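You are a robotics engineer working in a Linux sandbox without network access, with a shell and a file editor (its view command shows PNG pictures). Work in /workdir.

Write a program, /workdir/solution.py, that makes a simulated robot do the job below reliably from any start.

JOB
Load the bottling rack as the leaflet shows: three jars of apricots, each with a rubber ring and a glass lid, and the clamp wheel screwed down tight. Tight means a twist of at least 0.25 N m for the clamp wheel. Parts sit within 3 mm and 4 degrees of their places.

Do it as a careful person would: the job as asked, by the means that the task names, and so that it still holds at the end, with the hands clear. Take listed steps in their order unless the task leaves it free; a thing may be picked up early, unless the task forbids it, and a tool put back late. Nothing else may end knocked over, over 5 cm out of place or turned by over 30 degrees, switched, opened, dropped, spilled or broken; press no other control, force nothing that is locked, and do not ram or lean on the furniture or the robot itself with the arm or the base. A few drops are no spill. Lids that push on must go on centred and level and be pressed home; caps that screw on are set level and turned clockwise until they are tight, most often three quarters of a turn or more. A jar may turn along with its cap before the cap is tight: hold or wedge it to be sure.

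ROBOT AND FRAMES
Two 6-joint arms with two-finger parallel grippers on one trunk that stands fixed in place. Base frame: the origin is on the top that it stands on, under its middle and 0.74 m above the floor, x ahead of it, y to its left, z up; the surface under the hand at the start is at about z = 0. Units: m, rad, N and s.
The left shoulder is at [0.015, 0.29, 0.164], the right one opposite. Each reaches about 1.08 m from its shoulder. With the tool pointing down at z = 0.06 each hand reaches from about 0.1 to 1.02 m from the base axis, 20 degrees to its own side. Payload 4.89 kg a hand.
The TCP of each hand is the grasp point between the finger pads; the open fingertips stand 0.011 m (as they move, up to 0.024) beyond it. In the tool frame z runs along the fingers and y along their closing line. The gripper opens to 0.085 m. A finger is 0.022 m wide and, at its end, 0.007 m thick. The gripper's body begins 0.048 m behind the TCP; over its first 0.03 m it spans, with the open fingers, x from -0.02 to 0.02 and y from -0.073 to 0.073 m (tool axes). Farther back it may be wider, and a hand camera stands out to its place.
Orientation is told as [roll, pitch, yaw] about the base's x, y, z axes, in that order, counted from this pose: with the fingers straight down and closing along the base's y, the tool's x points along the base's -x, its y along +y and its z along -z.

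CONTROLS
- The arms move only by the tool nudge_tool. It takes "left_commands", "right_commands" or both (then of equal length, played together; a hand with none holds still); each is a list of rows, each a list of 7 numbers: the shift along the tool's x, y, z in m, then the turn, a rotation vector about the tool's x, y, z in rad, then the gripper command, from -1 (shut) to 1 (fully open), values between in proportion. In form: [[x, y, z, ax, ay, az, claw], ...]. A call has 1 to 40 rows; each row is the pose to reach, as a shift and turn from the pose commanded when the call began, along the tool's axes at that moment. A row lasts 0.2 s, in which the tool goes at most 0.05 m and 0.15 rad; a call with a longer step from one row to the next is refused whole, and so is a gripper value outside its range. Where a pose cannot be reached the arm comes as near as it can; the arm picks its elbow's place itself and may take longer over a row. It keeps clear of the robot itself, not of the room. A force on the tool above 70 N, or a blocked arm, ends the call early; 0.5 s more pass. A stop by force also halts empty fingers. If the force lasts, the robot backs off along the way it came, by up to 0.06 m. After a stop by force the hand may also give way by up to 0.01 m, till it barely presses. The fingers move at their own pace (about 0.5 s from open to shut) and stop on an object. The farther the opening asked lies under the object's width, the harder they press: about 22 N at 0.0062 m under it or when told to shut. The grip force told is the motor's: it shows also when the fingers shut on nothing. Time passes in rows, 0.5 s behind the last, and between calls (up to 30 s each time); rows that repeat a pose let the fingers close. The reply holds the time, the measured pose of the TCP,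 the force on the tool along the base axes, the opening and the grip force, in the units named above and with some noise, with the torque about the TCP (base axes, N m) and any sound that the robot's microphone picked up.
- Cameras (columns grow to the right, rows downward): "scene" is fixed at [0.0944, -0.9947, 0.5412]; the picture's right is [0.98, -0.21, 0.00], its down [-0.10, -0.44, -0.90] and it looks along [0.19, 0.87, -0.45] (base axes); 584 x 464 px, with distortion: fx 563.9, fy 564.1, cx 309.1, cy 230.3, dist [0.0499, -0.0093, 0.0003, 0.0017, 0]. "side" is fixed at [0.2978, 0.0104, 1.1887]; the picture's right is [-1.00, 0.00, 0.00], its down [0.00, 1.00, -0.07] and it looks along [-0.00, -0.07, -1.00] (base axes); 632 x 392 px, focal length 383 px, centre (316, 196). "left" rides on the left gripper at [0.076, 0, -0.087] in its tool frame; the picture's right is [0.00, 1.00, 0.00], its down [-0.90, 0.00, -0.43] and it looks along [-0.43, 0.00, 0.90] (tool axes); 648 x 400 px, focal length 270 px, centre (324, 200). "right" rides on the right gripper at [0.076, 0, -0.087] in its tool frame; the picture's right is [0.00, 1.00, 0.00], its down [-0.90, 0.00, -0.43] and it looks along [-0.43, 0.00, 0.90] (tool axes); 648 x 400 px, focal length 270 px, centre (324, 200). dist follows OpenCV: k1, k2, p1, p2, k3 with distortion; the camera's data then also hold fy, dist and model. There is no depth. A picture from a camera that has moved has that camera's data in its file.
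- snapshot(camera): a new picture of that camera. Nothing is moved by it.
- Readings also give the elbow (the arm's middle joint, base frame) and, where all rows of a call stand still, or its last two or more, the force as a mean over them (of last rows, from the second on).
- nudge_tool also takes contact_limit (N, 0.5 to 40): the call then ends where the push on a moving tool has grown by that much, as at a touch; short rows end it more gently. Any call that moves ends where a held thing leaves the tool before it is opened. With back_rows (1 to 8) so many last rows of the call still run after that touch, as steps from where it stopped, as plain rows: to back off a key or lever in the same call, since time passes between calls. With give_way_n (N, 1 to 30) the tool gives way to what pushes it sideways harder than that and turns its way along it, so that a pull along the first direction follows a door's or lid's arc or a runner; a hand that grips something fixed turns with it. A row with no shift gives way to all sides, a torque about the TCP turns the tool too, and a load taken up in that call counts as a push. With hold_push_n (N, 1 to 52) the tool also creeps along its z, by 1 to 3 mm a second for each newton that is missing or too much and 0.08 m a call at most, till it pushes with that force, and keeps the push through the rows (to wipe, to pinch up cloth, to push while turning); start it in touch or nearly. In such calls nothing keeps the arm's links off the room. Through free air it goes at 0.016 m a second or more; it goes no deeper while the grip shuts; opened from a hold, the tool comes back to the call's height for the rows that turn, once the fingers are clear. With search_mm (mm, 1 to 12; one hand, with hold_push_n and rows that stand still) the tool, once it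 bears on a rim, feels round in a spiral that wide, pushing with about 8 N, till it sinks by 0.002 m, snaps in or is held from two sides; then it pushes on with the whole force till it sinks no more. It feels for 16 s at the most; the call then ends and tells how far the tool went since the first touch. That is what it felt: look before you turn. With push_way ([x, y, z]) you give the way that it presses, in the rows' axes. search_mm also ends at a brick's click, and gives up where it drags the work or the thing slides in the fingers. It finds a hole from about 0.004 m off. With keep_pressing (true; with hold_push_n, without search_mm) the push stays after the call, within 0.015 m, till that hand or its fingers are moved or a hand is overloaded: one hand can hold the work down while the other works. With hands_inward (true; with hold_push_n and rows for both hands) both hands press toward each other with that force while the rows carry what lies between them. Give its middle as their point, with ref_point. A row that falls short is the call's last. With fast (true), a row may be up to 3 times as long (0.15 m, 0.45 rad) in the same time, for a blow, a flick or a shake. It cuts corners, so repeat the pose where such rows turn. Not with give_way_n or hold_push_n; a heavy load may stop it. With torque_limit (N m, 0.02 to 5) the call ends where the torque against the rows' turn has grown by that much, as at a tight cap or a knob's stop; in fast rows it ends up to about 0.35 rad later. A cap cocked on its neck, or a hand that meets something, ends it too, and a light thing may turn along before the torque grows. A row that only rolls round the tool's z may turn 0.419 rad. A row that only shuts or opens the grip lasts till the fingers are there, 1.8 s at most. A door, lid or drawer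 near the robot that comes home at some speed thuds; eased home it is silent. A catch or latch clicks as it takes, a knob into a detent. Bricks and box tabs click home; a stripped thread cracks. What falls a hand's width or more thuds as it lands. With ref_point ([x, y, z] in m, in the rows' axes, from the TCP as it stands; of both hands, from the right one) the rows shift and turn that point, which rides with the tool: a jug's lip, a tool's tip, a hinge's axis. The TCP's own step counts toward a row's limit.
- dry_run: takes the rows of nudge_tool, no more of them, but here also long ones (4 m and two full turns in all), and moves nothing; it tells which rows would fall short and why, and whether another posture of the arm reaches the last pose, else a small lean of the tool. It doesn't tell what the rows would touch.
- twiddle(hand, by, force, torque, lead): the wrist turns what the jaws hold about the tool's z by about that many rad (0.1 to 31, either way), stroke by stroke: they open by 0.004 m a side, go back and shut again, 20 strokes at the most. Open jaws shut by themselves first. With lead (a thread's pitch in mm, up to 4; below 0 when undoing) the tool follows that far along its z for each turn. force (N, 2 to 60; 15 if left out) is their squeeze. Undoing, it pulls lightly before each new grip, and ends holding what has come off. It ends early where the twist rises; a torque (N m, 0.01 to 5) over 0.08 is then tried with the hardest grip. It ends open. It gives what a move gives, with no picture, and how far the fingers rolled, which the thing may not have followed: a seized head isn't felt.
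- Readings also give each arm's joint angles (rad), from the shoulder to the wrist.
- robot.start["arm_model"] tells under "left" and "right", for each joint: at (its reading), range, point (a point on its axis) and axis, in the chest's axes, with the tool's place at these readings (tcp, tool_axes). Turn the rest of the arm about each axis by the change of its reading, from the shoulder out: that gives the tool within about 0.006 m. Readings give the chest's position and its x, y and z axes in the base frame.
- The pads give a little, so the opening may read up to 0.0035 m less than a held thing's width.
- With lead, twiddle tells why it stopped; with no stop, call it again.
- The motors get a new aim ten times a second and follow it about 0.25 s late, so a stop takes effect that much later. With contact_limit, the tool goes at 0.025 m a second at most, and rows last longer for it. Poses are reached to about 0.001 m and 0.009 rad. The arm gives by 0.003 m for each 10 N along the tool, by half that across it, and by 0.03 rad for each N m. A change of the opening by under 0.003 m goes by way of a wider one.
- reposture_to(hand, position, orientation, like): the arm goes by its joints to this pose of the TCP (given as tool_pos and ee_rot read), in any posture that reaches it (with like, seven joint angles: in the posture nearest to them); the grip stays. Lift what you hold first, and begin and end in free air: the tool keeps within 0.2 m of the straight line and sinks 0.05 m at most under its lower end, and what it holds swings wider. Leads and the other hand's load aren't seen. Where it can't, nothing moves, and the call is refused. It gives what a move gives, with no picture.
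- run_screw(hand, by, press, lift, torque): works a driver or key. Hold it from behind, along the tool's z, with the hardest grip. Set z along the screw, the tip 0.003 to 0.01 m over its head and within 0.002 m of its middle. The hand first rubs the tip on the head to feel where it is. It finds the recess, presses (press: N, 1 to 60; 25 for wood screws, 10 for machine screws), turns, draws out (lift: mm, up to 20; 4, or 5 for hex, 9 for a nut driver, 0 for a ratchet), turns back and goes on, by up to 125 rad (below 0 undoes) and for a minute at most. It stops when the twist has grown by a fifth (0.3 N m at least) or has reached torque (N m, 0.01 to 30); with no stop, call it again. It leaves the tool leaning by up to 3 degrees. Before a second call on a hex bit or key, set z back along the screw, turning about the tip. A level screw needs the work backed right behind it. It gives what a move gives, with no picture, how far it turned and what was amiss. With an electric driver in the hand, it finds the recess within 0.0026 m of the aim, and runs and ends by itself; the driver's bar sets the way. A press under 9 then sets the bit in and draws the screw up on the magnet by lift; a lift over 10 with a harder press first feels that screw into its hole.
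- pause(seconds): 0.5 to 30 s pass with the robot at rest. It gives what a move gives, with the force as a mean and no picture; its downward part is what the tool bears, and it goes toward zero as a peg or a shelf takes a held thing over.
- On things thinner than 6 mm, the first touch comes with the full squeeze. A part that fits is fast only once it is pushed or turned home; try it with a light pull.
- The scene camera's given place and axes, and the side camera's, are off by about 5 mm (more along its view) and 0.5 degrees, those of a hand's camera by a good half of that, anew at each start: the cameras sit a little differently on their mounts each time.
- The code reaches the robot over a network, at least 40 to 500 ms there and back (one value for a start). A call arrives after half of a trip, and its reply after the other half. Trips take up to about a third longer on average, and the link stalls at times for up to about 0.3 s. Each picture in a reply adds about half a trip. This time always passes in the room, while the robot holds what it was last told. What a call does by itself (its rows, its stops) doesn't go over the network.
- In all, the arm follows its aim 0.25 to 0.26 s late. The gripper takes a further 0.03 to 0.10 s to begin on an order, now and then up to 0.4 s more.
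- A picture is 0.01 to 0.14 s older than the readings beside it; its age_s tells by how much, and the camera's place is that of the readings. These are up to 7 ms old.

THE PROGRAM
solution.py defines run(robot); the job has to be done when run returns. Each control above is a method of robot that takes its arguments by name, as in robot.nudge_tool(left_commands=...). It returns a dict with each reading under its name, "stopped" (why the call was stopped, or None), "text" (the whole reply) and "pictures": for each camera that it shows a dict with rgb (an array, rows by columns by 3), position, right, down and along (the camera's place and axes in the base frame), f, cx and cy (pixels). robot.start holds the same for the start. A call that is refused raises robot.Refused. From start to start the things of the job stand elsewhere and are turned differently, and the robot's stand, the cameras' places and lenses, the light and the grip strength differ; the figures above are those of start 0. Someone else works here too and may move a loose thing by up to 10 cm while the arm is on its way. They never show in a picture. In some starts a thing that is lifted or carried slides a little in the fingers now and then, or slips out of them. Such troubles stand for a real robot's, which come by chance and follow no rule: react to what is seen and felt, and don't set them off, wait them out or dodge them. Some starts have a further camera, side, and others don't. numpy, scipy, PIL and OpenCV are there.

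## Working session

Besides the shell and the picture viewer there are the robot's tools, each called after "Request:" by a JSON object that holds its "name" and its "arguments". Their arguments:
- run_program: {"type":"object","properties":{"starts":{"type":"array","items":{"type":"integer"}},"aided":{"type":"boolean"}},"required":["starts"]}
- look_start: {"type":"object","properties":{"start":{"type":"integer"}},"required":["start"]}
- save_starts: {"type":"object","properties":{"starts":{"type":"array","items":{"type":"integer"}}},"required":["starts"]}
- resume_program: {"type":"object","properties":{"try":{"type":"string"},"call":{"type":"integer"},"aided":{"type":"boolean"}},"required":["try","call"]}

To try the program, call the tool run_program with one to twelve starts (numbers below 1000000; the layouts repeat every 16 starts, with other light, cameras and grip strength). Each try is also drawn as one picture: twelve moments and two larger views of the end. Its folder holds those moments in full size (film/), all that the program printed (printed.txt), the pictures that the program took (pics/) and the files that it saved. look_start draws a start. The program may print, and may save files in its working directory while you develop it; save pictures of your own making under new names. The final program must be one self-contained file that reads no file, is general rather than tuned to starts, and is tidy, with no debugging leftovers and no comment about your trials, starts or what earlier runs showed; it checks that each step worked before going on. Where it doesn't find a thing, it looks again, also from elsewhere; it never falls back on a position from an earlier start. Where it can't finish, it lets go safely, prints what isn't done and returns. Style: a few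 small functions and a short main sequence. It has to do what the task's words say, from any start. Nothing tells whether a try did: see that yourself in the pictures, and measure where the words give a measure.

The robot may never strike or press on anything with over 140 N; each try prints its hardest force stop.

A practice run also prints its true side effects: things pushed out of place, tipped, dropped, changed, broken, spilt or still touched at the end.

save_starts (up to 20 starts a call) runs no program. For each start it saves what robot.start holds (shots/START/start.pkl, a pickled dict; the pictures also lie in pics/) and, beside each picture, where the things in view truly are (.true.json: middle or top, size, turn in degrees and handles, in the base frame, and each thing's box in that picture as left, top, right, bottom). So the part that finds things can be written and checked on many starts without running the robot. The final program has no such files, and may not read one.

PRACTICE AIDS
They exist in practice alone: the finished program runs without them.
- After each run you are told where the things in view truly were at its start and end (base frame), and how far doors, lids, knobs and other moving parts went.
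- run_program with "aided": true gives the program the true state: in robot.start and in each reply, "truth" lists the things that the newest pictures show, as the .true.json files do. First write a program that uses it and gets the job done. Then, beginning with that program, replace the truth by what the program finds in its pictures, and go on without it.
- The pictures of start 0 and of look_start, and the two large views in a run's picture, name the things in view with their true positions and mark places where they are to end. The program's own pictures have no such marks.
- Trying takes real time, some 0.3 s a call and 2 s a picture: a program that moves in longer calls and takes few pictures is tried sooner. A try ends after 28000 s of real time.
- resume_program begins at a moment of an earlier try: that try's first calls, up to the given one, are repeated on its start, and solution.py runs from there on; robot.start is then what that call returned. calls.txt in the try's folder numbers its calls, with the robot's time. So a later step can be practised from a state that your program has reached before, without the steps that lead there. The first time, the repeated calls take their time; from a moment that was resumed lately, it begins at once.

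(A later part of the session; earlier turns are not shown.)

```bash
cd /workdir; cat src/d_job.py; cat dev/wrap.py
```

```text
# ---------------------------------------------------------------- what is where

COUNT = {"jar": 3, "ring": 3, "lid": 3, "wheel": 1}
SEAT = {"jar": 0.006, "ring": 0.066, "lid": 0.069, "wheel": 0.0877}  # Height of a part's foot once it is set down.
# Hand poses to look from, as x, y, yaw and pitch for the left arm; the right arm mirrors them.
LOOKOUTS = [(0.45, 0.1, 0, 0.25), (0.26, 0.08, 0, 0.3), (0.48, 0.45, 0, 0.2), (0.34, 0.45, 0, 0.55), (0.17, 0.7, 1.2, 0.55)]


class Stuck(Exception):
    """The job can't be carried on."""


class Scene:
    """The arms, the stand, the loose parts, the places on the ring rest and how high each socket is filled."""

    def __init__(self, robot):
        self.arms = [Arm(robot, "left"), Arm(robot, "right")]
        self.stand, self.loose, self.rail, self.filled = None, [], [], [SOCKET_TOP] * 3

    def parts(self, kind):
        return [pose for other, pose in self.loose if other == kind]

    def forget(self, pose):
        self.loose = [(kind, other) for kind, other in self.loose if apart(pose, other) > 0.035]

    def make_room(self, arm):
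        for other in self.arms:
            if other is not arm:
                other.park()

    def note_stand(self, view):
        for pose in spot(view, "stand")[:1]:
            if self.stand is None:
                self.stand = pose
            elif apart(pose, self.stand) > 0.01:
                self.stand = moved_to(self.stand, pose)

    def note(self, view):
        """Bring what is known up to date with a picture taken by an empty hand."""
        self.note_stand(view)
        self.loose = [(kind, pose) for kind, pose in self.loose if not view.shows_table(pose)]
        for kind in COUNT:
            for pose in spot(view, kind):
                if self.stand is None or apart(pose, self.stand) > 0.1:
                    self.forget(pose)
                    self.loose.append((kind, pose))
                    if pose[2, 3] > 0:
                        self.rail = [other for other in self.rail if apart(pose, other) > 0.04] + [pose]

    def seat(self, kind, index):
        return raised(self.stand if kind == "wheel" else socket_of(self.stand, index), SEAT[kind])

    def posts(self, place):
        """Upright posts that stand for everything but the part at this place."""
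        things = [(pose, RADIUS[kind], pose[2, 3] + HEIGHT[kind]) for kind, pose in self.loose]
        things += [(socket_of(self.stand, k), RADIUS["jar"], top) for k, top in enumerate(self.filled)]
        things += [(self.stand, 0.005, ROD_TOP)]
        things = [thing for thing in things if apart(thing[0], place) > 0.025]
        things += [(self.stand, RADIUS["stand"], HEIGHT["stand"]), (np.eye(4), 0.07, 1)]
        things += [(pose, 0.045, 0.007) for pose in self.rail]
        things += [(pose @ frame([x, 0, 0]), 0.009, RAIL_TOP) for pose in self.rail for x in (-0.04, -0.025, 0.025, 0.04)]
        things += [(frame(arm.base), radius, top) for arm in self.arms for radius, top in ((0.075, 0.1), (0.06, 0.24))]
        return np.array([[*pose[:2, 3], radius, top] for pose, radius, top in things])


def survey(scene, satisfied):
    """Look over the table from one place after another, until what is wanted has been seen."""
    for lookouts in (LOOKOUTS[:2], LOOKOUTS[2:]):
        for arm in sorted(scene.arms, key=lambda arm: arm.parked):
            for x, y, yaw, pitch in lookouts:
                if satisfied():
                    return True
                scene.make_room(arm)
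                goal = tool_pose([x, arm.side * y, 0.34], arm.side * yaw, pitch)
                if arm.reaches(arm.route(goal)):
                    arm.travel(goal)
                    scene.note(arm.look())
    return satisfied()


def calibrate(scene, arm):
    """Learn how this arm's camera sits, and just where the stand is, by viewing the stand from four sides."""
    for _ in range(4):
        scene.make_room(arm)
        heading, views = arm.heading(*arm.polar(tool_pose(scene.stand[:3, 3], 0))[:2]), []
        for twist, height, pitch in ((0, 0.24, 0.44), (-1.5, 0.14, 0), (0, 0.15, -0.3), (1.5, 0.14, 0)):
            position = scene.stand[:3, 3] + (0.02 + 0.2 * pitch) * unit(heading + twist) + [0, 0, height]
            goal = arm.within_reach(tool_pose(position, heading + twist, pitch))
            if arm.reaches(arm.route(goal)):
                arm.travel(goal)
                views.append(arm.look())
                scene.note(views[-1])
        if len(views) >= 3:
            mount, stand, agreed = fit_mount(views, arm.mount, fit_stand(views[-1], scene.stand))
            if agreed > 0.5:
                arm.mount, scene.stand = mount, stand
                return
    raise Stuck(f"the {arm.name} camera gives no clear view of the stand")


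# ---------------------------------------------------------------- planning

WIDTH = {"jar": 0.054, "ring": 0.054, "lid": 0.054, "wheel": 0.036}
TIPS = {"jar": 0.026, "ring": -0.0015, "lid": 0.003, "wheel": 0.018}  # Height of the fingertips over the part's foot.
SPARE, OVERHEAD = 0.016, 0.115  # Extra opening around a part, and a height that clears everything on the table.


def grasp_of(kind, part, pitch):
    """The tool's pose in the frame of a part that it holds, leaning about the line between the fingers."""
    sag = 0.011 * np.sin(pitch)
    return backed(tool_pose([0, 0, max(TIPS[kind], 0.0005 + sag - part[2, 3], sag * (kind == "lid"))], 0, pitch), fingertip(WIDTH[kind]))


def options(scene, arm, kind, place, grasp):
    """The tool poses, as (cost, pose), in which this arm has room to hold a part at this place."""
    posts, found = scene.posts(place), []
    points = np.concatenate([hand_points(WIDTH[kind]), hand_points(WIDTH[kind] + SPARE)])
    for yaw in np.arange(24) * np.pi / 12:
        tool = turned(place, yaw) @ grasp
        distance, _, _, twist, _ = arm.polar(tool)
        if NEAREST < distance < FARTHEST and abs(twist) < MOST_TWIST:
            gap = clearance(carry(tool, points), posts)
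            if gap > 0.003:
                found.append((0.15 * abs(twist) + 40 * max(0, 0.02 - gap) + 0.5 * distance + 0.2 * arm.parked, tool))
    return found


def first_in_reach(scene, choices):
    """Of (cost, arm, tool pose, ...) the cheapest that its arm can really get to, without the cost."""
    for _, arm, tool, *more in sorted(choices, key=lambda choice: choice[0])[:16]:
        scene.make_room(arm)
        if arm.reaches(arm.route(tool)):
            return arm, tool, *more
    return None


def plan_pick(scene, kind, index):
    """Arm, tool pose and grasp for a loose part that the same arm can then set down; upright where possible."""
    for pitch in (0, 0.2, 0.35, 0.5, 0.65, 0.8):
        choices = []
        for arm, part in product(scene.arms, scene.parts(kind)):
            grasp = grasp_of(kind, part, pitch)
            onward = min((cost for cost, _ in options(scene, arm, kind, scene.seat(kind, index), grasp)), default=None)
            if onward is not None:
                choices += [(cost + onward, arm, tool, grasp) for cost, tool in options(scene, arm, kind, part, grasp)]
        plan = first_in_reach(scene, choices)
        if plan:
            return plan
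    return None


# ---------------------------------------------------------------- handling

def holds(arm, kind):
    return arm.opening == 0 and abs(arm.read("grip_width") - WIDTH[kind]) < 0.005


def lifted(tool, height):
    """The tool pose raised so that its TCP is at this height."""
    return raised(tool, max(0, height - tool[2, 3]))


def pick(scene, kind, index):
    """Grip a loose part and lift it. Gives the arm and its grasp, or None where the part wasn't as expected."""
    plan = plan_pick(scene, kind, index)
    if not plan:
        scene.loose = [(other, pose) for other, pose in scene.loose if other != kind]
        survey(scene, lambda: plan_pick(scene, kind, index))
        return None
    arm, tool, grasp = plan
    expected, arm.opening = tool @ np.linalg.inv(grasp), OPEN
    arm.travel(lifted(tool, OVERHEAD + 0.012))
    view = arm.look()
    scene.forget(expected)
    scene.note(view)
    guess = min(scene.parts(kind) + [frame([9, 9, 0])], key=lambda pose: apart(pose, expected))
    part, agreed = fit(view, kind, moved_to(expected, guess) if apart(guess, expected) < 0.025 else expected, LEVEL)
    tool = part @ grasp
    if agreed < 0.35 or clearance(carry(tool, hand_points(WIDTH[kind] + SPARE)), scene.posts(part)) < 0.001:
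        return None
    arm.opening = WIDTH[kind] + SPARE
    arm.move([lifted(tool, OVERHEAD + 0.012)])
    if arm.move([raised(tool, 0.01), tool], step=0.005, contact_limit=4):
        again, agreed = fit(arm.look(), kind, part, LEVEL)
        if agreed > 0.3 and apart(again, part) < 0.003:
            arm.grip(0)
    if not holds(arm, kind):
        let_go(arm, kind)
        return None
    scene.forget(part)
    held = np.linalg.inv(arm.pose) @ part
    held[1, 3] = 0
    arm.move([raised(tool, 0.03)], step=0.01)
    return arm, np.linalg.inv(held), tool


def let_go(arm, kind):
    arm.grip(WIDTH[kind] + SPARE)
    arm.move([raised(arm.aim, 0.02), lifted(raised(arm.aim, 0.06), OVERHEAD + 0.012)], step=0.02)
    arm.grip(OPEN)


def find_seat(scene, view, kind, index):
    """Where the part has to go, measured on what it is to sit on; None where the stand isn't where it was."""
    stand, agreed = fit(view, "stand", scene.stand, TURNING if kind == "jar" else LEVEL)
    if agreed < 0.25:
        return None
    scene.stand = stand
    if kind in ("jar", "wheel"):
        return scene.seat(kind, index)
    under = "jar" if kind == "ring" else "ring"
    pose, agreed = fit(view, under, scene.seat(under, index), LEVEL)
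    return moved_to(scene.seat(kind, index), pose) if agreed > 0.4 else None


def lower(arm, kind, tool):
    """Bring the held part down until it bears, feeling for the way in if it stops short. Tells whether it is home."""
    arm.move([moved_to(arm.aim, tool), raised(tool, 0.028)], step=0.02)
    arm.move([raised(tool, 0.025)])
    arm.move([raised(tool, -0.008)], step=0.002, contact_limit=8 if kind == "jar" else 4)
    if arm.pose[2, 3] - tool[2, 3] > 0.002 and holds(arm, kind):
        arm.move([arm.aim], hold_push_n=10, search_mm=3, push_way=(-arm.aim[2, :3]).tolist())
    return holds(arm, kind) and arm.pose[2, 3] - tool[2, 3] < 0.002


def place(scene, arm, kind, index, grasp):
    """Carry the held part to its seat and set it down there. Tells whether that worked."""
    for _ in range(5):
        seat = scene.seat(kind, index)
        plan = first_in_reach(scene, [(cost + 0.2 * tool[:3, 0] @ seat[:3, 0], arm, tool)
                                      for cost, tool in options(scene, arm, kind, seat, grasp)])
        if not plan or not holds(arm, kind):
            return False
        tool = plan[1]
        yaw, pitch = yaw_pitch(tool)
        arm.travel(arm.within_reach(frame((0.045 + 0.05 * pitch) * unit(yaw) + [0, 0, OVERHEAD + 0.005 - SEAT[kind]]) @ tool))
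        if not holds(arm, kind):
            return False
        view, held = arm.look(), arm.pose @ np.linalg.inv(grasp)
        held, agreed = fit(view, kind, held, IN_HAND[kind])
        if agreed > 0.4:
            grasp = np.linalg.inv(held) @ arm.pose
        view.clear &= ~view.silhouette(held, RADIUS[kind] + 0.003, WALLS[kind][0][2])
        found = find_seat(scene, view, kind, index)
        if found is None:
            arm.move([lifted(arm.aim, 0.3)])
            scene.note_stand(arm.look())
        elif apart(found, seat) < 0.015:
            tool = frame(found[:3, 3], [0, 0, yaw]) @ grasp
            if lower(arm, kind, tool):
                return True
            arm.move([raised(arm.aim, 0.02)], step=0.005)
    return False


IN_HAND = {"jar": [0.0002, 0, 0.005, 0, 0, 0], "ring": [0.001, 0.0005, 0.001, 0.03, 0.05, 0], "lid": [0.0002, 0, 0.005, 0, 0, 0],
           "wheel": [0.001, 0.001, 0.003, 0, 0.01, 0]}


def feel_top(arm, middle):
    """Touch down with shut fingers over this place; gives the height at which they bear."""
    arm.grip(0.01)
    tool = backed(tool_pose(middle[:3, 3], *yaw_pitch(arm.aim)), fingertip(0.01))
    arm.move([raised(tool, 0.015)], step=0.02)
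    arm.move([raised(tool, -0.008)], step=0.002, contact_limit=6)
    height = carry(arm.pose, hand_points(arm.read("grip_width")))[:, 2].min()
    arm.move([raised(tool, 0.04)], step=0.02)
    arm.grip(OPEN)
    return height


def is_seated(scene, arm, kind, index):
    seat = scene.seat(kind, index)
    if kind == "lid":
        return abs(feel_top(arm, raised(seat, HEIGHT[kind])) - SEAT[kind] - HEIGHT[kind]) < 0.0015
    pose, agreed = fit(arm.look(), kind, seat, LEVEL)
    return agreed > 0.4 and apart(pose, seat) < 0.003


def put_back(arm, kind, tool):
    """Return a part that is still in the hand to where it was picked up."""
    if holds(arm, kind) and arm.travel(lifted(tool, LOW)):
        arm.move([raised(tool, -0.01)], step=0.003, contact_limit=4)
    let_go(arm, kind)


def mount(scene, kind, index):
    """Fetch one part and seat it, starting over where it was moved, missed or lost on the way."""
    for _ in range(8):
        hold = pick(scene, kind, index)
        if not hold:
            continue
        arm, grasp, origin = hold
        if place(scene, arm, kind, index, grasp):
            let_go(arm, kind)
            if not is_seated(scene, arm, kind, index):
                raise Stuck(f"the {kind} doesn't sit right")
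            if kind != "wheel":
                scene.filled[index] = max(scene.filled[index], SEAT[kind] + HEIGHT[kind])
            return
        put_back(arm, kind, origin)
        scene.note(arm.look())
    raise Stuck(f"no {kind} could be fetched and seated")


def tighten(scene):
    """Run the wheel down the rod, then turn it on in small steps until the twist is well over what is asked."""
    seat = scene.seat("wheel", 0)
    plan = first_in_reach(scene, [(cost, arm, tool) for arm in scene.arms
                                  for cost, tool in options(scene, arm, "wheel", seat, grasp_of("wheel", seat, 0))])
    if not plan:
        raise Stuck("the wheel is out of reach")
    arm, tool = plan
    arm.travel(lifted(tool, LOW))
    wheel, agreed = fit(arm.look(), "wheel", seat, LEVEL)
    tool, arm.opening = moved_to(tool, wheel), WIDTH["wheel"] + SPARE
    arm.move([lifted(tool, LOW)])
    if agreed < 0.3 or not arm.move([tool], step=0.005, contact_limit=4):
        raise Stuck("the wheel's knob can't be got at")
    for _ in range(14):
        arm.reply = arm.robot.twiddle(hand=arm.name, by=np.pi, force=20, torque=0.25, lead=THREAD * 1000)
        arm.aim, tight = arm.pose, arm.reply["stopped"]
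        arm.move([raised(tool, arm.pose[2, 3] - tool[2, 3])])
        if tight:
            break
    arm.grip(0)
    twist = 0
    for _ in range(24):
        arm.move([turned(arm.aim, 0.05), turned(arm.aim, 0.05)])
        twist = max(twist, arm.read("ft_torque")[2])
        if twist > 0.42:
            break
    let_go(arm, "wheel")
    wheel, agreed = fit(arm.look(), "wheel", raised(wheel, -0.004), [0.001, 0.001, 0.004, 0, 0, 0])
    if twist < 0.3 or wheel[2, 3] > SEAT["lid"] + HEIGHT["lid"] + 0.002:
        raise Stuck("the wheel didn't come down tight on the lids")


def run(robot):
    scene = Scene(robot)
    steps = [(kind, index) for kind, count in COUNT.items() for index in range(count)]
    try:
        for arm in scene.arms:
            arm.move([lifted(arm.aim, HIGH)])
        survey(scene, lambda: scene.stand is not None and all(len(scene.parts(kind)) >= COUNT[kind] for kind in COUNT))
        if scene.stand is None:
            raise Stuck("the stand is nowhere to be seen")
        for arm in sorted(scene.arms, key=lambda arm: arm.parked):
            calibrate(scene, arm)
        while steps:
            mount(scene, *steps[0])
            steps.pop(0)
        tighten(scene)
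        print("The rack is loaded and the wheel is tight.")
    except (Stuck, robot.Refused) as reason:
        print(f"Stopped: {reason}. Not done:", *(f"{kind} {index + 1}," for kind, index in steps), "tightening the wheel.")
    for arm in scene.arms:
        arm.move([lifted(arm.aim, HIGH)])


# ======== development wrapper
import pickle, sys, traceback
_LOG, _NOW = [], dict(t=0, truth=None, looks=0, step='')
_N={'jar':'jar of apricots','ring':'rubber ring','lid':'glass lid','wheel':'clamp wheel','stand':'iron jar stand'}
_out=open('trace.txt','w')
def _say(*a): print(f"{_NOW['t']:5.0f}",*a,file=_out,flush=True)
def _mm(a): return ' '.join(f'{x*1000:.1f}' for x in a)
def _look(self):
    s=self.robot.snapshot(camera=self.name); _NOW['truth']=s.get('truth'); _NOW['t']=s.get('time_s',_NOW['t'])
    p=s['pictures'][self.name]
    _LOG.append(dict(hand=self.name,tag=sys._getframe(1).f_code.co_name,step=_NOW['step'],pose=self.pose,w=self.read('grip_width'),mount=self.mount,truth=s.get('truth'),t=_NOW['t'],fits=[],
        pic={k:(cv2.imencode('.png',v)[1] if k=='rgb' else v) for k,v in p.items()}))
    return View(p,self.pose,self.mount,self.read('grip_width'))
Arm.look=_look
_fit=fit
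def fit(view,kind,guess,slack,*a):
    pose,q=_fit(view,kind,guess,slack,*a); who=sys._getframe(1).f_code.co_name
    if who not in('fit_stand','<listcomp>','fit_mount'):
        _LOG[-1]['fits'].append(dict(who=who,kind=kind,guess=guess,pose=pose,q=q,slack=slack))
        e=''
        T=[t for t in (_NOW['truth'] or []) if t['name']==_N[kind]]
        if T:
            c=carry(pose,np.array([0,0,.05 if kind=='stand' else HEIGHT[kind]/2])); t=min(T,key=lambda t:np.linalg.norm(t['centre']-c))
            e=f"| err {_mm(c-t['centre'])} ttilt {t['tilt']}"
        _say(f"  [{len(_LOG)-1}] {who} {kind} q {q:.2f} at {_mm(pose[:3,3])} d {_mm((np.linalg.inv(guess)@pose)[:3,3])} tilt {np.degrees(tilt(pose)):.1f} {e}")
    return pose,q
_move=Arm.move
def _m(self,poses,step=0.04,**o):
    ok=_move(self,poses,step,**o); _NOW['t']=self.reply['time_s']; who=sys._getframe(1).f_code.co_name
    snd=[l for l in self.reply['text'].split('\n') if not l.startswith(('left','right','chest','time','stopped'))]
    miss=np.linalg.norm((self.pose-poses[-1])[:3,3])
    if not ok or snd or 'search_mm' in o or miss>.002 or (who=='lower' and o) or (who=='tighten' and self.opening==0):
        _say(f"  move {who} {self.name} at {_mm(self.pose[:3,3])} off {_mm((self.pose-poses[-1])[:3,3])} F {self.read('wrist_force')} Tz {self.read('ft_torque')[2]} w {self.read('grip_width')}",(self.reply['stopped'] or '')[:110],snd or '')
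    return ok
Arm.move=_m
_reaches=Arm.reaches
def _r(self,poses):
    t=self.robot.dry_run(**self.commands(poses)); ok="every row is in reach" in t
    if not ok: _say('  dry',self.name,np.round(self.polar(poses[-1]),2),t['text'][:130].replace('\n',' '))
    return ok
Arm.reaches=_r
def _traced(name,show):
    f=globals()[name]
    def g(*a,**k):
        if name=='mount': _NOW['step']=f'{a[1]} {a[2]}'; _say('==',_NOW['step'])
        r=f(*a,**k); s=show(a,r)
        if s: _say(name,s)
        return r
    globals()[name]=g
_traced('mount',lambda a,r:'')
_traced('plan_pick',lambda a,r:r and f"{r[0].name} {np.round(r[0].polar(r[1]),2)} at {_mm(r[1][:3,3])}" or 'NONE')
_traced('pick',lambda a,r:r and f"held {_mm(np.linalg.inv(r[1])[:3,3])} w {r[0].read('grip_width')}" or 'FAILED')
_traced('lower',lambda a,r:f"{r} {_mm((a[0].pose-a[2])[:3,3])}")
_traced('place',lambda a,r:'' if r else 'FAILED')
_traced('feel_top',lambda a,r:f'{r*1000:.1f}')
_traced('survey',lambda a,r:str([(k,(p[:3,3]*1000).round().astype(int).tolist()) for k,p in a[0].loose]))
_traced('fit_mount',lambda a,r:f"{len(a[0])} views q {r[2]:.2f} stand {_mm(r[1][:2,3])} mount {_mm((np.linalg.inv(a[1])@r[0])[:3,3])}")
_run=run
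def run(robot):
    try: _run(robot)
    finally: pickle.dump(_LOG,open('log.pkl','wb'))
```

```bash
cd /workdir; cat src/b_vision.py
```

```text
# ---------------------------------------------------------------- vision

GRID = 0.002
# Per kind: the height at which it is sought, the band of radii that it fills, a band that it leaves bare,
# and the least share of bare table around it.
TEMPLATE = {"stand": (0.005, (0.078, 0.087), (0.094, 0.102), 0.45), "ring": (0.019, (0.0222, 0.0255), (0.031, 0.036), 0.2),
            "lid": (0.007, (0, 0.025), (0.034, 0.042), 0.5), "wheel": (0.003, (0.048, 0.057), (0.063, 0.071), 0.5)}
# Per kind: its round walls as radius, lower edge, upper edge, and 1 for an outer wall or -1 for that of a hole.
WALLS = {"stand": [(0.09, 0.003, 0.006, 1)], "jar": [(0.0271, 0.001, 0.0605, 1)], "lid": [(0.0266, 0.0015, 0.013, 1)],
         "ring": [(0.027, 0, 0.003, 1), (0.021, 0, 0.003, -1)],
         "wheel": [(0.0588, 0.0005, 0.003, 1), (0.0442, 0.0015, 0.003, -1)]}
# How far a fit may move a part: along its x, y and z, and about them.
LEVEL, TURNING = [0.005, 0.005, 0, 0, 0, 0], [0.005, 0.005, 0, 0, 0, 0.03]


def ramp(values, low, high):
    return np.clip((values - low) / (high - low), 0, 1)


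class View:
    """A hand camera's picture, with its colours taken relative to the table's grey."""

    def __init__(self, picture, tool, mount, opening):
        self.tool, self.pose, self.shape = tool, tool @ mount, picture["rgb"].shape[:2]
        self.focal, self.centre = picture["f"], np.array([picture["cx"], picture["cy"]]) - 0.5
        self.clear = self.beside_fingers(opening)
        smooth = cv2.GaussianBlur(picture["rgb"].astype(np.float32), (0, 0), 0.7)
        r, g, b = np.log(smooth + 8).transpose(2, 0, 1)
        light, warm, green = (r + g + b) / 3, r - b, g - (r + b) / 2
        plain = (abs(warm) < 0.3) & (abs(green) < 0.06) & (light > 4.2) & self.clear
        self.table = self.table_top(light, warm, green, plain)
        grey = self.table if self.table.any() else self.clear
        self.warm, self.green = warm - np.median(warm[grey]), green - np.median(green[grey])
        self.rgb = smooth / np.median(smooth[grey], axis=0)
        shade = (abs(self.warm) < 0.2) & (abs(self.green) < 0.04) & (self.rgb.mean(axis=2) < 0.85) & self.clear
        self.ground = self.table | shade

    def project(self, points):
        local = (points - self.pose[:3, 3]) @ self.pose[:3, :3]
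        return local[..., :2] / np.maximum(local[..., 2:], 0.001) * self.focal + self.centre

    def beside_fingers(self, opening):
        tip, half = fingertip(opening), opening / 2
        boxes = [(0.012, half, half + 0.009, tip, tip - 0.04), (0.009, half, half + 0.018, tip - 0.012, tip - 0.04),
                 (0.016, half - 0.002, half + 0.03, tip - 0.04, -0.06), (0.02, 0.04, 0.075, tip - 0.042, -0.07),
                 (0.02, 0, 0.05, -0.058, -0.07)]
        hidden = [self.mask(carry(self.tool, np.array(list(product((-x, x), (side * inner, side * outer), ends)))))
                  for x, inner, outer, *ends in boxes for side in (-1, 1)]
        return cv2.dilate(np.any(hidden, axis=0).astype(np.uint8), np.ones((7, 7))) == 0

    def at_height(self, pixel, height):
        ray = self.pose[:3, :3] @ np.append((pixel - self.centre) / self.focal, 1)
        return self.pose[:3, 3] + ray * (height - self.pose[2, 3]) / min(ray[2], -0.01)

    def mask(self, points):
        hull = cv2.convexHull(self.project(points).astype(np.int32))
        return cv2.fillConvexPoly(np.zeros(self.shape, np.uint8), hull, 1) > 0

    def silhouette(self, pose, radius, height):
        rims = [radius * unit(np.arange(24) * np.pi / 12) + [0, 0, z] for z in (0, height)]
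        return self.mask(carry(pose, np.concatenate(rims)))

    @staticmethod
    def table_top(light, warm, green, plain):
        """The largest grey patch without sharp edges, which leaves out the leaflet and the floor."""
        steps = [cv2.morphologyEx(cv2.blur(c, (3, 3)), cv2.MORPH_GRADIENT, np.ones((5, 5))) for c in (light, warm, green)]
        smooth = plain & (steps[0] < 0.09) & (steps[1] < 0.09) & (steps[2] < 0.04)
        _, labels = cv2.connectedComponents(cv2.erode(smooth.astype(np.uint8), np.ones((3, 3))), connectivity=4)
        return (labels > 0) & (labels == 1 + np.bincount(labels.ravel(), minlength=2)[1:].argmax())

    def shows_table(self, pose):
        """Whether bare table is seen at this place."""
        return self.sample(self.table.astype(np.float32), self.project(carry(pose, 0.01 * unit(np.arange(6.0))))).min() > 0.5

    def likeness(self, kind):
        """From 0 to 1, how much each pixel has the colour of this kind of part."""
        warm, green = self.warm, self.green
        if kind == "stand":
            return ramp(-warm, 0.04, 0.16) * ramp(-green, -0.04, -0.02)
        if kind == "jar":
            return ramp(warm, 0.5, 0.8) * ramp(green, -0.12, -0.06)
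        if kind == "ring":
            return ramp(-green, 0.03, 0.15)
        if kind == "lid":
            return ramp(green, 0.02, 0.05) * ramp(-abs(warm), -0.2, -0.12)
        return ramp(green, 0.01, 0.03) * ramp(warm, 0.06, 0.13) * ramp(-warm, -0.6, -0.45)

    def contrast(self, kind):
        """A picture that rises across the outline of this kind of part, going inward."""
        if kind == "stand":
            return -self.rgb.mean(axis=2)
        if kind == "ring":
            return self.rgb @ np.float32([1, -2, 1])
        if kind == "wheel":
            return ramp(self.warm + 3 * self.green, -0.1, 0.6)
        return ramp(self.green, -0.01, 0.07)

    def sample(self, image, pixels):
        return map_coordinates(image, [pixels[..., 1], pixels[..., 0]], order=1, output=np.float32)


def band_mean(image, band):
    reach = int(band[1] / GRID) + 1
    radii = np.hypot(*np.mgrid[-reach:reach + 1, -reach:reach + 1]) * GRID
    kernel = ((radii >= band[0]) & (radii <= band[1])).astype(np.float32)
    return cv2.filter2D(image, -1, kernel / kernel.sum(), borderType=cv2.BORDER_CONSTANT)


def spot(view, kind):
    """Rough places of the parts of one kind that lie on the table, the likeliest first."""
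    if kind == "jar":
        return spot_jars(view)
    height, filled, bare, least_ground = TEMPLATE[kind]
    x, y = np.mgrid[-0.15:0.7:GRID, -0.95:0.95:GRID]
    pixels = view.project(np.dstack([x, y, np.full_like(x, height)])).astype(np.float32)
    clear, like, ground = (cv2.remap(image.astype(np.float32), pixels, None, cv2.INTER_LINEAR)
                          for image in (view.clear, view.likeness(kind) * view.clear, view.ground))
    seen, around = band_mean(clear, filled), (RADIUS[kind] + 0.02, RADIUS[kind] + 0.06)
    score = band_mean(like, filled) / (seen + 0.02) - band_mean(like, bare) / (band_mean(clear, bare) + 0.02)
    score *= ramp(seen, 0.3, 0.7) * (band_mean(ground, around) > least_ground * band_mean(clear, around))
    if kind == "wheel":
        score *= band_mean(like, (0.025, 0.04)) < 0.7
    found = []
    while score.max() > (0.7 if kind == "lid" else 0.55):
        peak = np.unravel_index(score.argmax(), score.shape)
        found.append(ring_at(view, [x[peak], y[peak], height]) if kind == "ring" else frame([x[peak], y[peak], 0]))
        score[np.hypot(x - x[peak], y - y[peak]) < 1.8 * RADIUS[kind]] = 0
    return found


def ring_at(view, middle):
    """A ring's pose: on the rail, with x along it, where there is wood around it, and else on the table."""
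    angles = np.arange(72) * np.pi / 36
    wood = (view.warm > 0.25) & (view.likeness("jar") < 0.9) & view.clear
    radii = np.linspace(0.038, 0.075, 6)[:, None, None]
    seen = view.sample(wood.astype(np.float32), view.project(middle + radii * unit(angles) - [0, 0, 0.01])).mean(axis=0)
    inside = view.sample(wood.astype(np.float32), view.project(middle + 0.01 * unit(angles))).mean()
    if inside < 0.3:
        return frame(view.at_height(view.project(np.array(middle)), HEIGHT["ring"] / 2) * [1, 1, 0])
    return frame([*middle[:2], RAIL_TOP], [0, 0, np.angle(seen @ np.exp(2j * angles)) / 2])


def spot_jars(view):
    """Orange patches that have the shape of a standing jar's contents and bare table around them."""
    orange = cv2.morphologyEx(((view.likeness("jar") > 0.3) & view.clear).astype(np.uint8), cv2.MORPH_CLOSE, np.ones((3, 3)))
    _, labels, sizes, middles = cv2.connectedComponentsWithStats(orange)
    found = []
    for label in np.flatnonzero(sizes[1:, cv2.CC_STAT_AREA] > 200) + 1:
        pose = frame(view.at_height(middles[label], 0.035) * [1, 1, 0])
        patch, body = labels == label, view.silhouette(pose, 0.023, 0.055)
        around = view.silhouette(pose, 0.065, 0.055) & ~view.silhouette(pose, 0.04, 0.065) & view.clear
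        if (patch & body).sum() > 0.6 * (patch | body).sum() and (view.ground & around).sum() > 0.4 * around.sum() + 100:
            found.append(pose)
    return found


def wall(eye, centre, radius, low, high, sense, count):
    """Outline of an upright round wall as seen from eye: points, and the ways along and out of it there."""
    out = unit(np.arange(count) * 2 * np.pi / count)
    points = centre + radius * out
    points[:, 2] = np.where(sense * ((eye - points) * out).sum(axis=1) > 0, low, high)
    return np.stack([points, np.cross([0, 0, 1], out), sense * out], axis=1)


def flanks(eye, radius, low, high):
    """The two straight sides in the outline of a tall round wall."""
    spread = np.arccos(radius / np.hypot(*eye[:2]))
    sides = unit(np.arctan2(eye[1], eye[0]) + np.array([-spread, spread]))
    return np.array([[radius * out + [0, 0, z], [0, 0, 1], out] for out in sides for z in np.linspace(low, high, 14)])


def outline(kind, pose, view):
    """The edges that a part shows in this view, in the part's own frame."""
    eye = carry(np.linalg.inv(pose), view.pose[:3, 3])
    edges = [wall(eye, np.zeros(3), *sizes, 144 if kind == "stand" else 72) for sizes in WALLS[kind]]
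    if kind == "stand":
        edges += [wall(eye, socket_of(np.eye(4), index)[:3, 3], radius, SOCKET_TOP, SOCKET_TOP, sense, 36)
                  for index in range(3) for radius, sense in ((SOCKET_RIM, -1), (SOCKET_BORE, 1))]
    if kind == "jar" and np.hypot(*eye[:2]) > RADIUS[kind]:
        edges.append(flanks(eye, *WALLS[kind][0][:3]))
    return np.concatenate(edges)


def trace(view, kind, pose, reach):
    """Seek a part's edges within reach (pixels) of where this pose puts them.

    Gives the edge points that were found (part's frame), their pixels and normals, and how many were in sight.
    """
    points, along, out = outline(kind, pose, view).transpose(1, 0, 2)
    pixels, ahead, beyond = (view.project(carry(pose, points + 1e-4 * way)) for way in (0, along, out))
    normals = (ahead - pixels)[:, ::-1] * [1, -1]
    normals *= (np.sign(((beyond - pixels) * normals).sum(axis=1)) / np.linalg.norm(normals, axis=1))[:, None]
    steps = np.arange(-reach - 0.75, reach + 0.8, 0.25)
    probes = pixels[:, None] + normals[:, None] * steps[:, None]
    in_sight = view.sample(view.clear.astype(np.float32), probes).min(axis=1) > 0.99
    profile = view.sample(view.contrast(kind), probes)
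    fall = profile[:, :-6] - profile[:, 6:]
    best = fall[:, 1:-1].argmax(axis=1) + 1
    before, peak, after = (fall[np.arange(len(best)), best + k] for k in (-1, 0, 1))
    found = in_sight & (peak > (0.03 if kind == "stand" else 0.12)) & (peak >= before) & (peak >= after)
    offset = steps[best + 3] + 0.125 * (after - before) / np.maximum(2 * peak - before - after, 1e-6)
    return points[found], (pixels + normals * offset[:, None])[found], normals[found], in_sight.sum()


def misfit(view, pose, traced):
    points, pixels, normals, _ = traced
    return ((view.project(carry(pose, points)) - pixels) * normals).sum(axis=1)


def agreement(view, pose, traced):
    """The share of the edges in sight that lie where this pose puts them."""
    return (abs(misfit(view, pose, traced)) < 1).sum() / max(traced[3], 40)


def nudged(pose, change):
    return pose @ frame(change[:3], change[3:])


def fit(view, kind, guess, slack, reaches=(8, 5, 3, 2, 2)):
    """Lay a part's outline on the picture; slack tells how far each of the six freedoms may be off.

    Gives the pose and the share of the edges in sight that agree with it.
    """
    slack, change = np.array(slack), np.zeros(6)
    for reach in reaches:
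        traced = trace(view, kind, nudged(guess, change * slack), reach)
        change = least_squares(lambda c: np.append(misfit(view, nudged(guess, c * slack), traced), 0.3 * c), change,
                               loss="cauchy", f_scale=reach / 5, max_nfev=15).x
    pose = nudged(guess, change * slack)
    return pose, agreement(view, pose, traced)


def fit_stand(view, guess):
    """The empty stand's pose, with the way its sockets lie sought anew."""
    guess = fit(view, "stand", guess, LEVEL, (8, 4, 2))[0]
    tries = [turned(guess, angle) for angle in np.radians(np.arange(-60, 60, 2))]
    guess = max(tries, key=lambda pose: agreement(view, pose, trace(view, "stand", pose, 2)))
    return fit(view, "stand", guess, TURNING, (4, 3, 2, 2))[0]


def fit_mount(views, mount, stand):
    """How the camera sits on the hand, from views of the stand: mount, stand's pose, the worst view's agreement."""
    def place(x):
        for view in views:
            view.pose = view.tool @ nudged(mount, x[:6])
        return nudged(stand, [x[6], x[7], 0, 0, 0, x[8]])

    def errors(x):
        pose = place(x)
        return np.concatenate([misfit(view, pose, t) for view, t in zip(views, traced)] + [50 * x[:6]])

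    slack = [0.01, 0.01, 0.005, 0, 0, 0.02]
    x, traced = np.zeros(9), [trace(view, "stand", fit(view, "stand", stand, slack, (12, 8, 4, 2))[0], 2) for view in views]
    for _ in range(3):
        x = least_squares(errors, x, loss="soft_l1", f_scale=0.3, x_scale=0.001).x
        traced = [trace(view, "stand", place(x), 2) for view in views]
    pose = place(x)
    return nudged(mount, x[:6]), pose, min(agreement(view, pose, t) for view, t in zip(views, traced))
```

```bash
cd /workdir; cat dev/mot.py; cat dev/ex3.py | head -90; ls runs | tail -8
```

```text
import numpy as np, pickle
from scipy.spatial.transform import Rotation as Rot

def wrap(a): return (a + np.pi) % (2 * np.pi) - np.pi
def unit(a): return np.array([np.cos(a), np.sin(a)])
def frame(position, rotation=np.eye(3)):
    T = np.eye(4); T[:3, :3], T[:3, 3] = rotation, position
    return T
def tool_pose(position, yaw, pitch=0.0, roll=0.0):
    return frame(position, Rot.from_euler("xyz", [roll, pitch, yaw]).as_matrix() @ np.diag([-1.0, 1.0, -1.0]))
def yaw_pitch(T):
    _, pitch, yaw = Rot.from_matrix(T[:3, :3] @ np.diag([-1.0, 1.0, -1.0])).as_euler("xyz")
    return yaw, pitch
def raised(T, dz): return frame([0, 0, dz]) @ T
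def backed(T, d): return T @ frame([0, 0, -d])
def carry(T, P): return P @ T[:3, :3].T + T[:3, 3]
WRIST = 0.242
class Arm:
    def __init__(self, robot, name):
        self.robot, self.name, self.reply = robot, name, robot.start
        self.side = 1 if name == "left" else -1
        self.base = np.add(robot.start["chest position"], robot.start["arm_model"][name]["point"][0])[:2]
        self.opening = 0.085; self.parked=False
    def read(self, what): return self.reply[f"{self.name}_{what}"]
    @property
    def pose(self):
        roll, pitch, yaw = self.read("ee_rot")
        return tool_pose(self.read("tool_pos"), yaw, pitch, roll)
    def polar(self, T):
        x, y = backed(T, WRIST)[:2, 3] - self.base
        r, bearing = np.hypot(x, y), np.arctan2(y, x)
        yaw, pitch = yaw_pitch(T)
        heading = bearing + self.side * np.arcsin(min(1.0, 0.133 / r))
        return np.array([r, bearing, T[2, 3], wrap(yaw - heading), pitch])
    def from_polar(self, r, bearing, z, twist, pitch):
        yaw = bearing + self.side * np.arcsin(min(1.0, 0.133 / r)) + twist
        T = backed(tool_pose([*(self.base + r * unit(bearing)), 0], yaw, pitch), -WRIST)
        T[2, 3] = z
        return T
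    def route(self, goal, height, start=None):
        a, b = self.polar(self.pose if start is None else start), self.polar(goal)
        a[2], b[2] = max(a[2], height), max(b[2], height)
        n = 2 + int(max(abs(b - a)[[1, 3]]) / 0.25)
        return [self.from_polar(*q) for q in np.linspace(a, b, n)] + [goal]
    def commands(self, poses):
        back = np.linalg.inv(self.pose)
        rows = [back @ T for T in poses]
        return {f"{self.name}_commands": [[*D[:3, 3].tolist(), *Rot.from_matrix(D[:3, :3]).as_rotvec().tolist(), self.opening / 0.0425 - 1] for D in rows]}
    def reaches(self, poses):
        t=self.robot.dry_run(**self.commands(poses))
        self.why=t['text']
        return "every row is in reach" in t
    def move(self, poses, step=0.04, rest=1, **options):
        rows, last = [], self.pose
        for T in poses:
            shift, turn = T[:3, 3] - last[:3, 3], Rot.from_matrix(last[:3, :3].T @ T[:3, :3]).as_rotvec()
            n = 1 + int(max(np.linalg.norm(shift) / step, np.linalg.norm(turn) / 0.14))
            rows += [frame(last[:3, 3] + shift * k, last[:3, :3] @ Rot.from_rotvec(turn * k).as_matrix()) for k in np.arange(1, n + 1) / n]
            last = T
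        rows += rows[-1:] * rest
        for k in range(0, len(rows), 20):
            self.reply = self.robot.nudge_tool(**self.commands(rows[k:k + 20]), **options)
            if self.reply["stopped"]: return False
        return True
    def settle(self, goal):
        for _ in range(4):
            D = np.linalg.inv(self.pose) @ goal
            if np.linalg.norm(D[:3, 3]) < 0.00025 and Rot.from_matrix(D[:3, :3]).magnitude() < 0.004: break
            self.move([goal])
    def grip(self, opening):
        self.opening = opening
        self.move([self.pose], rest=2)
        return self.read("grip_width")
    def park(self):
        if not self.parked:
            self.move(self.route(self.from_polar(0.4, self.side*2.4, 0.36, 0, 0), 0.36))
        self.parked=True
    def show(self, tag):
        print(f"{self.reply['time_s']:6.1f} {tag}: {self.name} pos {self.read('tool_pos')} rot {self.read('ee_rot')} F {self.read('wrist_force')} T {self.read('ft_torque')} w {self.read('grip_width')} gf {self.read('finger_force')} stop {self.reply['stopped']}",
          {k:v for k,v in self.reply.items() if not k.startswith(('left','right','chest')) and k not in('stopped','text','time_s','truth','pictures')})
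def tip(w): return 0.011 + 0.057 * (np.sqrt(1 - ((w - 0.0098) / 0.114) ** 2) - 0.7516)
def hand_points(w):
    slabs = [(tip(w), 0.011, w / 2 + 0.007), (0.0, 0.011, w / 2 + 0.012), (-0.02, 0.016, w / 2 + 0.028)]
    P = [[x, s * y, z] for z, hx, hy in slabs for x in (-hx, 0, hx) for y in (w / 2, hy) for s in (-1, 1)]
    P += [[x, y, z] for z in (-0.048, -0.063, -0.078) for x in (-0.02, 0.02) for y in np.linspace(-0.073, 0.073, 13)]
    P += [[*(0.045 * unit(a)), z] for z in np.arange(-0.085, -0.3, -0.03) for a in np.arange(12) * np.pi / 6]
    P += [[x, y, z] for x in (0.055, 0.08, 0.105) for y in (-0.025, 0, 0.025) for z in (-0.072, -0.11)]
    return np.array(P)
def clearance(T, w, posts):
    P = carry(T, hand_points(w))[:, None]
    posts = np.array(posts)
    side = np.linalg.norm(P[..., :2] - posts[:, :2], axis=2) - posts[:, 2]
    return np.maximum(side, P[..., 2] - posts[:, 3]).min()
N={'jar':'jar of apricots','ring':'rubber ring','lid':'glass lid','wheel':'clamp wheel','stand':'iron jar stand'}
SIZE={'jar':(.027,.068),'ring':(.027,.02),'lid':(.027,.014),'wheel':(.059,.036),'stand':(.09,.02)}
LOG=[]
def snap(A,tag):
    s=A.robot.snapshot(camera=A.name)
    LOG.append(dict(hand=A.name,tag=tag,pose=A.pose,w=A.read('grip_width'),pic=s['pictures'][A.name],truth=s['truth']))
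    return s['truth']
def near(tr,kind,xy):
    c=[t for t in tr if t['name']==N[kind]]
    return min(c,key=lambda t:np.linalg.norm(np.array(t['centre'][:2])-xy))
def choose(arms,all_arms,goal_of,w,posts,yaws,pitches,height):
    C=[]
    for A in arms:
        for pitch in pitches:
            for yaw in yaws:
                T=goal_of(yaw,pitch); r,b,z,tw,_=A.polar(T)
                if not(0.275<r<0.88) or abs(tw)>2.6: continue
                cl=min(clearance(T,w,posts),clearance(backed(T,.05),w,posts))
                if cl<0.003: continue
                C.append((3*pitch+0.15*abs(tw)+40*max(0,0.02-cl)+0.5*r,A,T,cl))
    C.sort(key=lambda c:c[0])
    fails=[]
    for cost,A,T,cl in C:
        y,p=yaw_pitch(T)
        if any(B is A and abs(p-p2)<.01 and abs(wrap(y-y2))<0.5 for B,y2,p2 in fails): continue
        for B in all_arms:
            if B is not A: B.park()
        if A.reaches(A.route(backed(T,.06),.36 if A.parked else height)+[T]):
            print('chosen',A.name,np.round(A.polar(T),2),'cl',round(cl,3),'fails',len(fails)); return A,T
        print('   no',A.name,np.round(A.polar(T),2),A.why[:150])
        fails.append((A,y,p))
    raise RuntimeError('none')
def travel(A,T,h):
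    A.move(A.route(T,.36 if A.parked else h)); A.parked=False
def run(robot):
  try: main(robot)
  finally: pickle.dump(LOG,open('log.pkl','wb'))
def main(robot):
    arms=[Arm(robot,'left'),Arm(robot,'right')]
    tr=robot.start['truth']
    loose=[(k,np.array(t['centre'][:2]),np.radians(t['yaw'])) for k in('jar','ring','lid','wheel') for t in tr if t['name']==N[k]]
    st=near(tr,'stand',np.zeros(2)); filled=[]
    A=arms[0]; arms[1].park()
    travel(A,tool_pose([.42,.42,.12],0),.3)
    for w in (.085,.054,.034):
        A.grip(w); A.move([tool_pose([.40,.44,.035],0)]); A.move([tool_pose([.40,.44,0],0)],step=.002,contact_limit=3); A.show(f'touch {w} model {tip(w):.4f}')
        A.move([tool_pose([.40,.44,.035],0)])
    G=tool_pose([.40,.44,.1],0)
    for k in range(4): A.move([G]); A.show('settle')
    def posts(skip=None):
        c=st['centre'][:2]
        P=[[*xy,*SIZE[k]] for k,xy,_ in loose if xy is not skip]+[[*c,.09,.02],[*c,.005,.1]]+[[*f,.027,.085] for f in filled]
        for B in arms: P+=[[*B.base,.075,.1],[*B.base,.06,.24]]
        return P
    count={}
    while loose:
        kind,xy,ryaw=loose[0]; k=count.get(kind,0); count[kind]=k+1
        width={'wheel':.034}.get(kind,.054); foot={'ring':.017}.get(kind,0)
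        tipz={'jar':.026,'ring':-.0015,'lid':.003,'wheel':.018}[kind]; wopen=width+.018
        def grasp(c,z,yaw,pitch):
            return backed(tool_pose([*c,z+tipz+(.011*np.sin(pitch) if kind=='lid' else 0)],yaw,pitch),tip(width))
        yaws=np.arange(24)*np.pi/12 if kind!='ring' else [ryaw+a+b for a in(0,np.pi) for b in(0,-.3,.3,-.6,.6)]
        A,T=choose(arms,arms,lambda y,p:grasp(xy,foot,y,p),wopen,posts(xy),yaws,(0,.2,.35,.5,.65,.8),.16)
        A.opening=.085; travel(A,backed(T,.06),.16)
        for _ in range(2):
            t=near(snap(A,f'pre {kind}'),kind,xy); c=np.array(t['centre'][:2])
            T=grasp(c,foot,*yaw_pitch(T)); moved=np.linalg.norm(c-xy)>.005; xy[:]=c
            if not moved: break
            print('MOVED'); travel(A,backed(T,.06),.16)
        A.opening=wopen; A.move([backed(T,.02)]); A.move([T],step=.01); A.settle(T); A.show('at '+kind)
        A.grip(0); A.show('gripped')
        held=np.linalg.inv(A.pose)@frame([*xy,foot]); pitch=yaw_pitch(T)[1]
        loose.pop(0)
        A.move([raised(T,.05)],step=.015); A.show('lifted'); t=near(snap(A,f'held {kind}'),kind,xy); print('   truth',t['centre'],t['tilt'])
        def seat():
            c=np.array(st['centre'][:2]); a=np.radians(st['yaw']+90)+k*2*np.pi/3
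            return (c,a) if kind=='wheel' else (c+.052*unit(a),a)
        zs={'jar':.006,'ring':.065,'lid':.068,'wheel':.090}[kind]
        c,a=seat()
        if kind!='jar' and kind!='wheel': c=filled[k]
        yaws=np.arange(24)*np.pi/12 if kind=='wheel' else [a+u+b for u in(0,np.pi) for b in(0,-.3,.3,-.6,.6)]
        ps=[p for p in posts() if kind=='jar' or np.linalg.norm(np.array(p[:2])-c)>.01]
        _,P=choose([A],arms,lambda y,p:grasp(c,zs,y,p),wopen,ps,yaws,(pitch,),.17)
        travel(A,raised(P,.06),.17)
        tr=snap(A,f'over {kind}'); st=near(tr,'stand',np.zeros(2)); c,a=seat()
        if kind in('ring','lid'):
            c=np.array(near(tr,'jar',c)['centre'][:2]); print('jar truth',c,'filled',filled[k])
            if np.linalg.norm(c-filled[k])<.001: c=filled[k]
        P=grasp(c,zs,*yaw_pitch(P))
        A.move([raised(P,.06)]); A.move([raised(P,.018)],step=.02); A.settle(raised(P,.018)); snap(A,f'close {kind}'); A.show('close'); print('   goal',P[:3,3].round(4))
010_start11
010_start9
011_start0
011_start1
011_start12
011_start14
011_start3
011_start7
```

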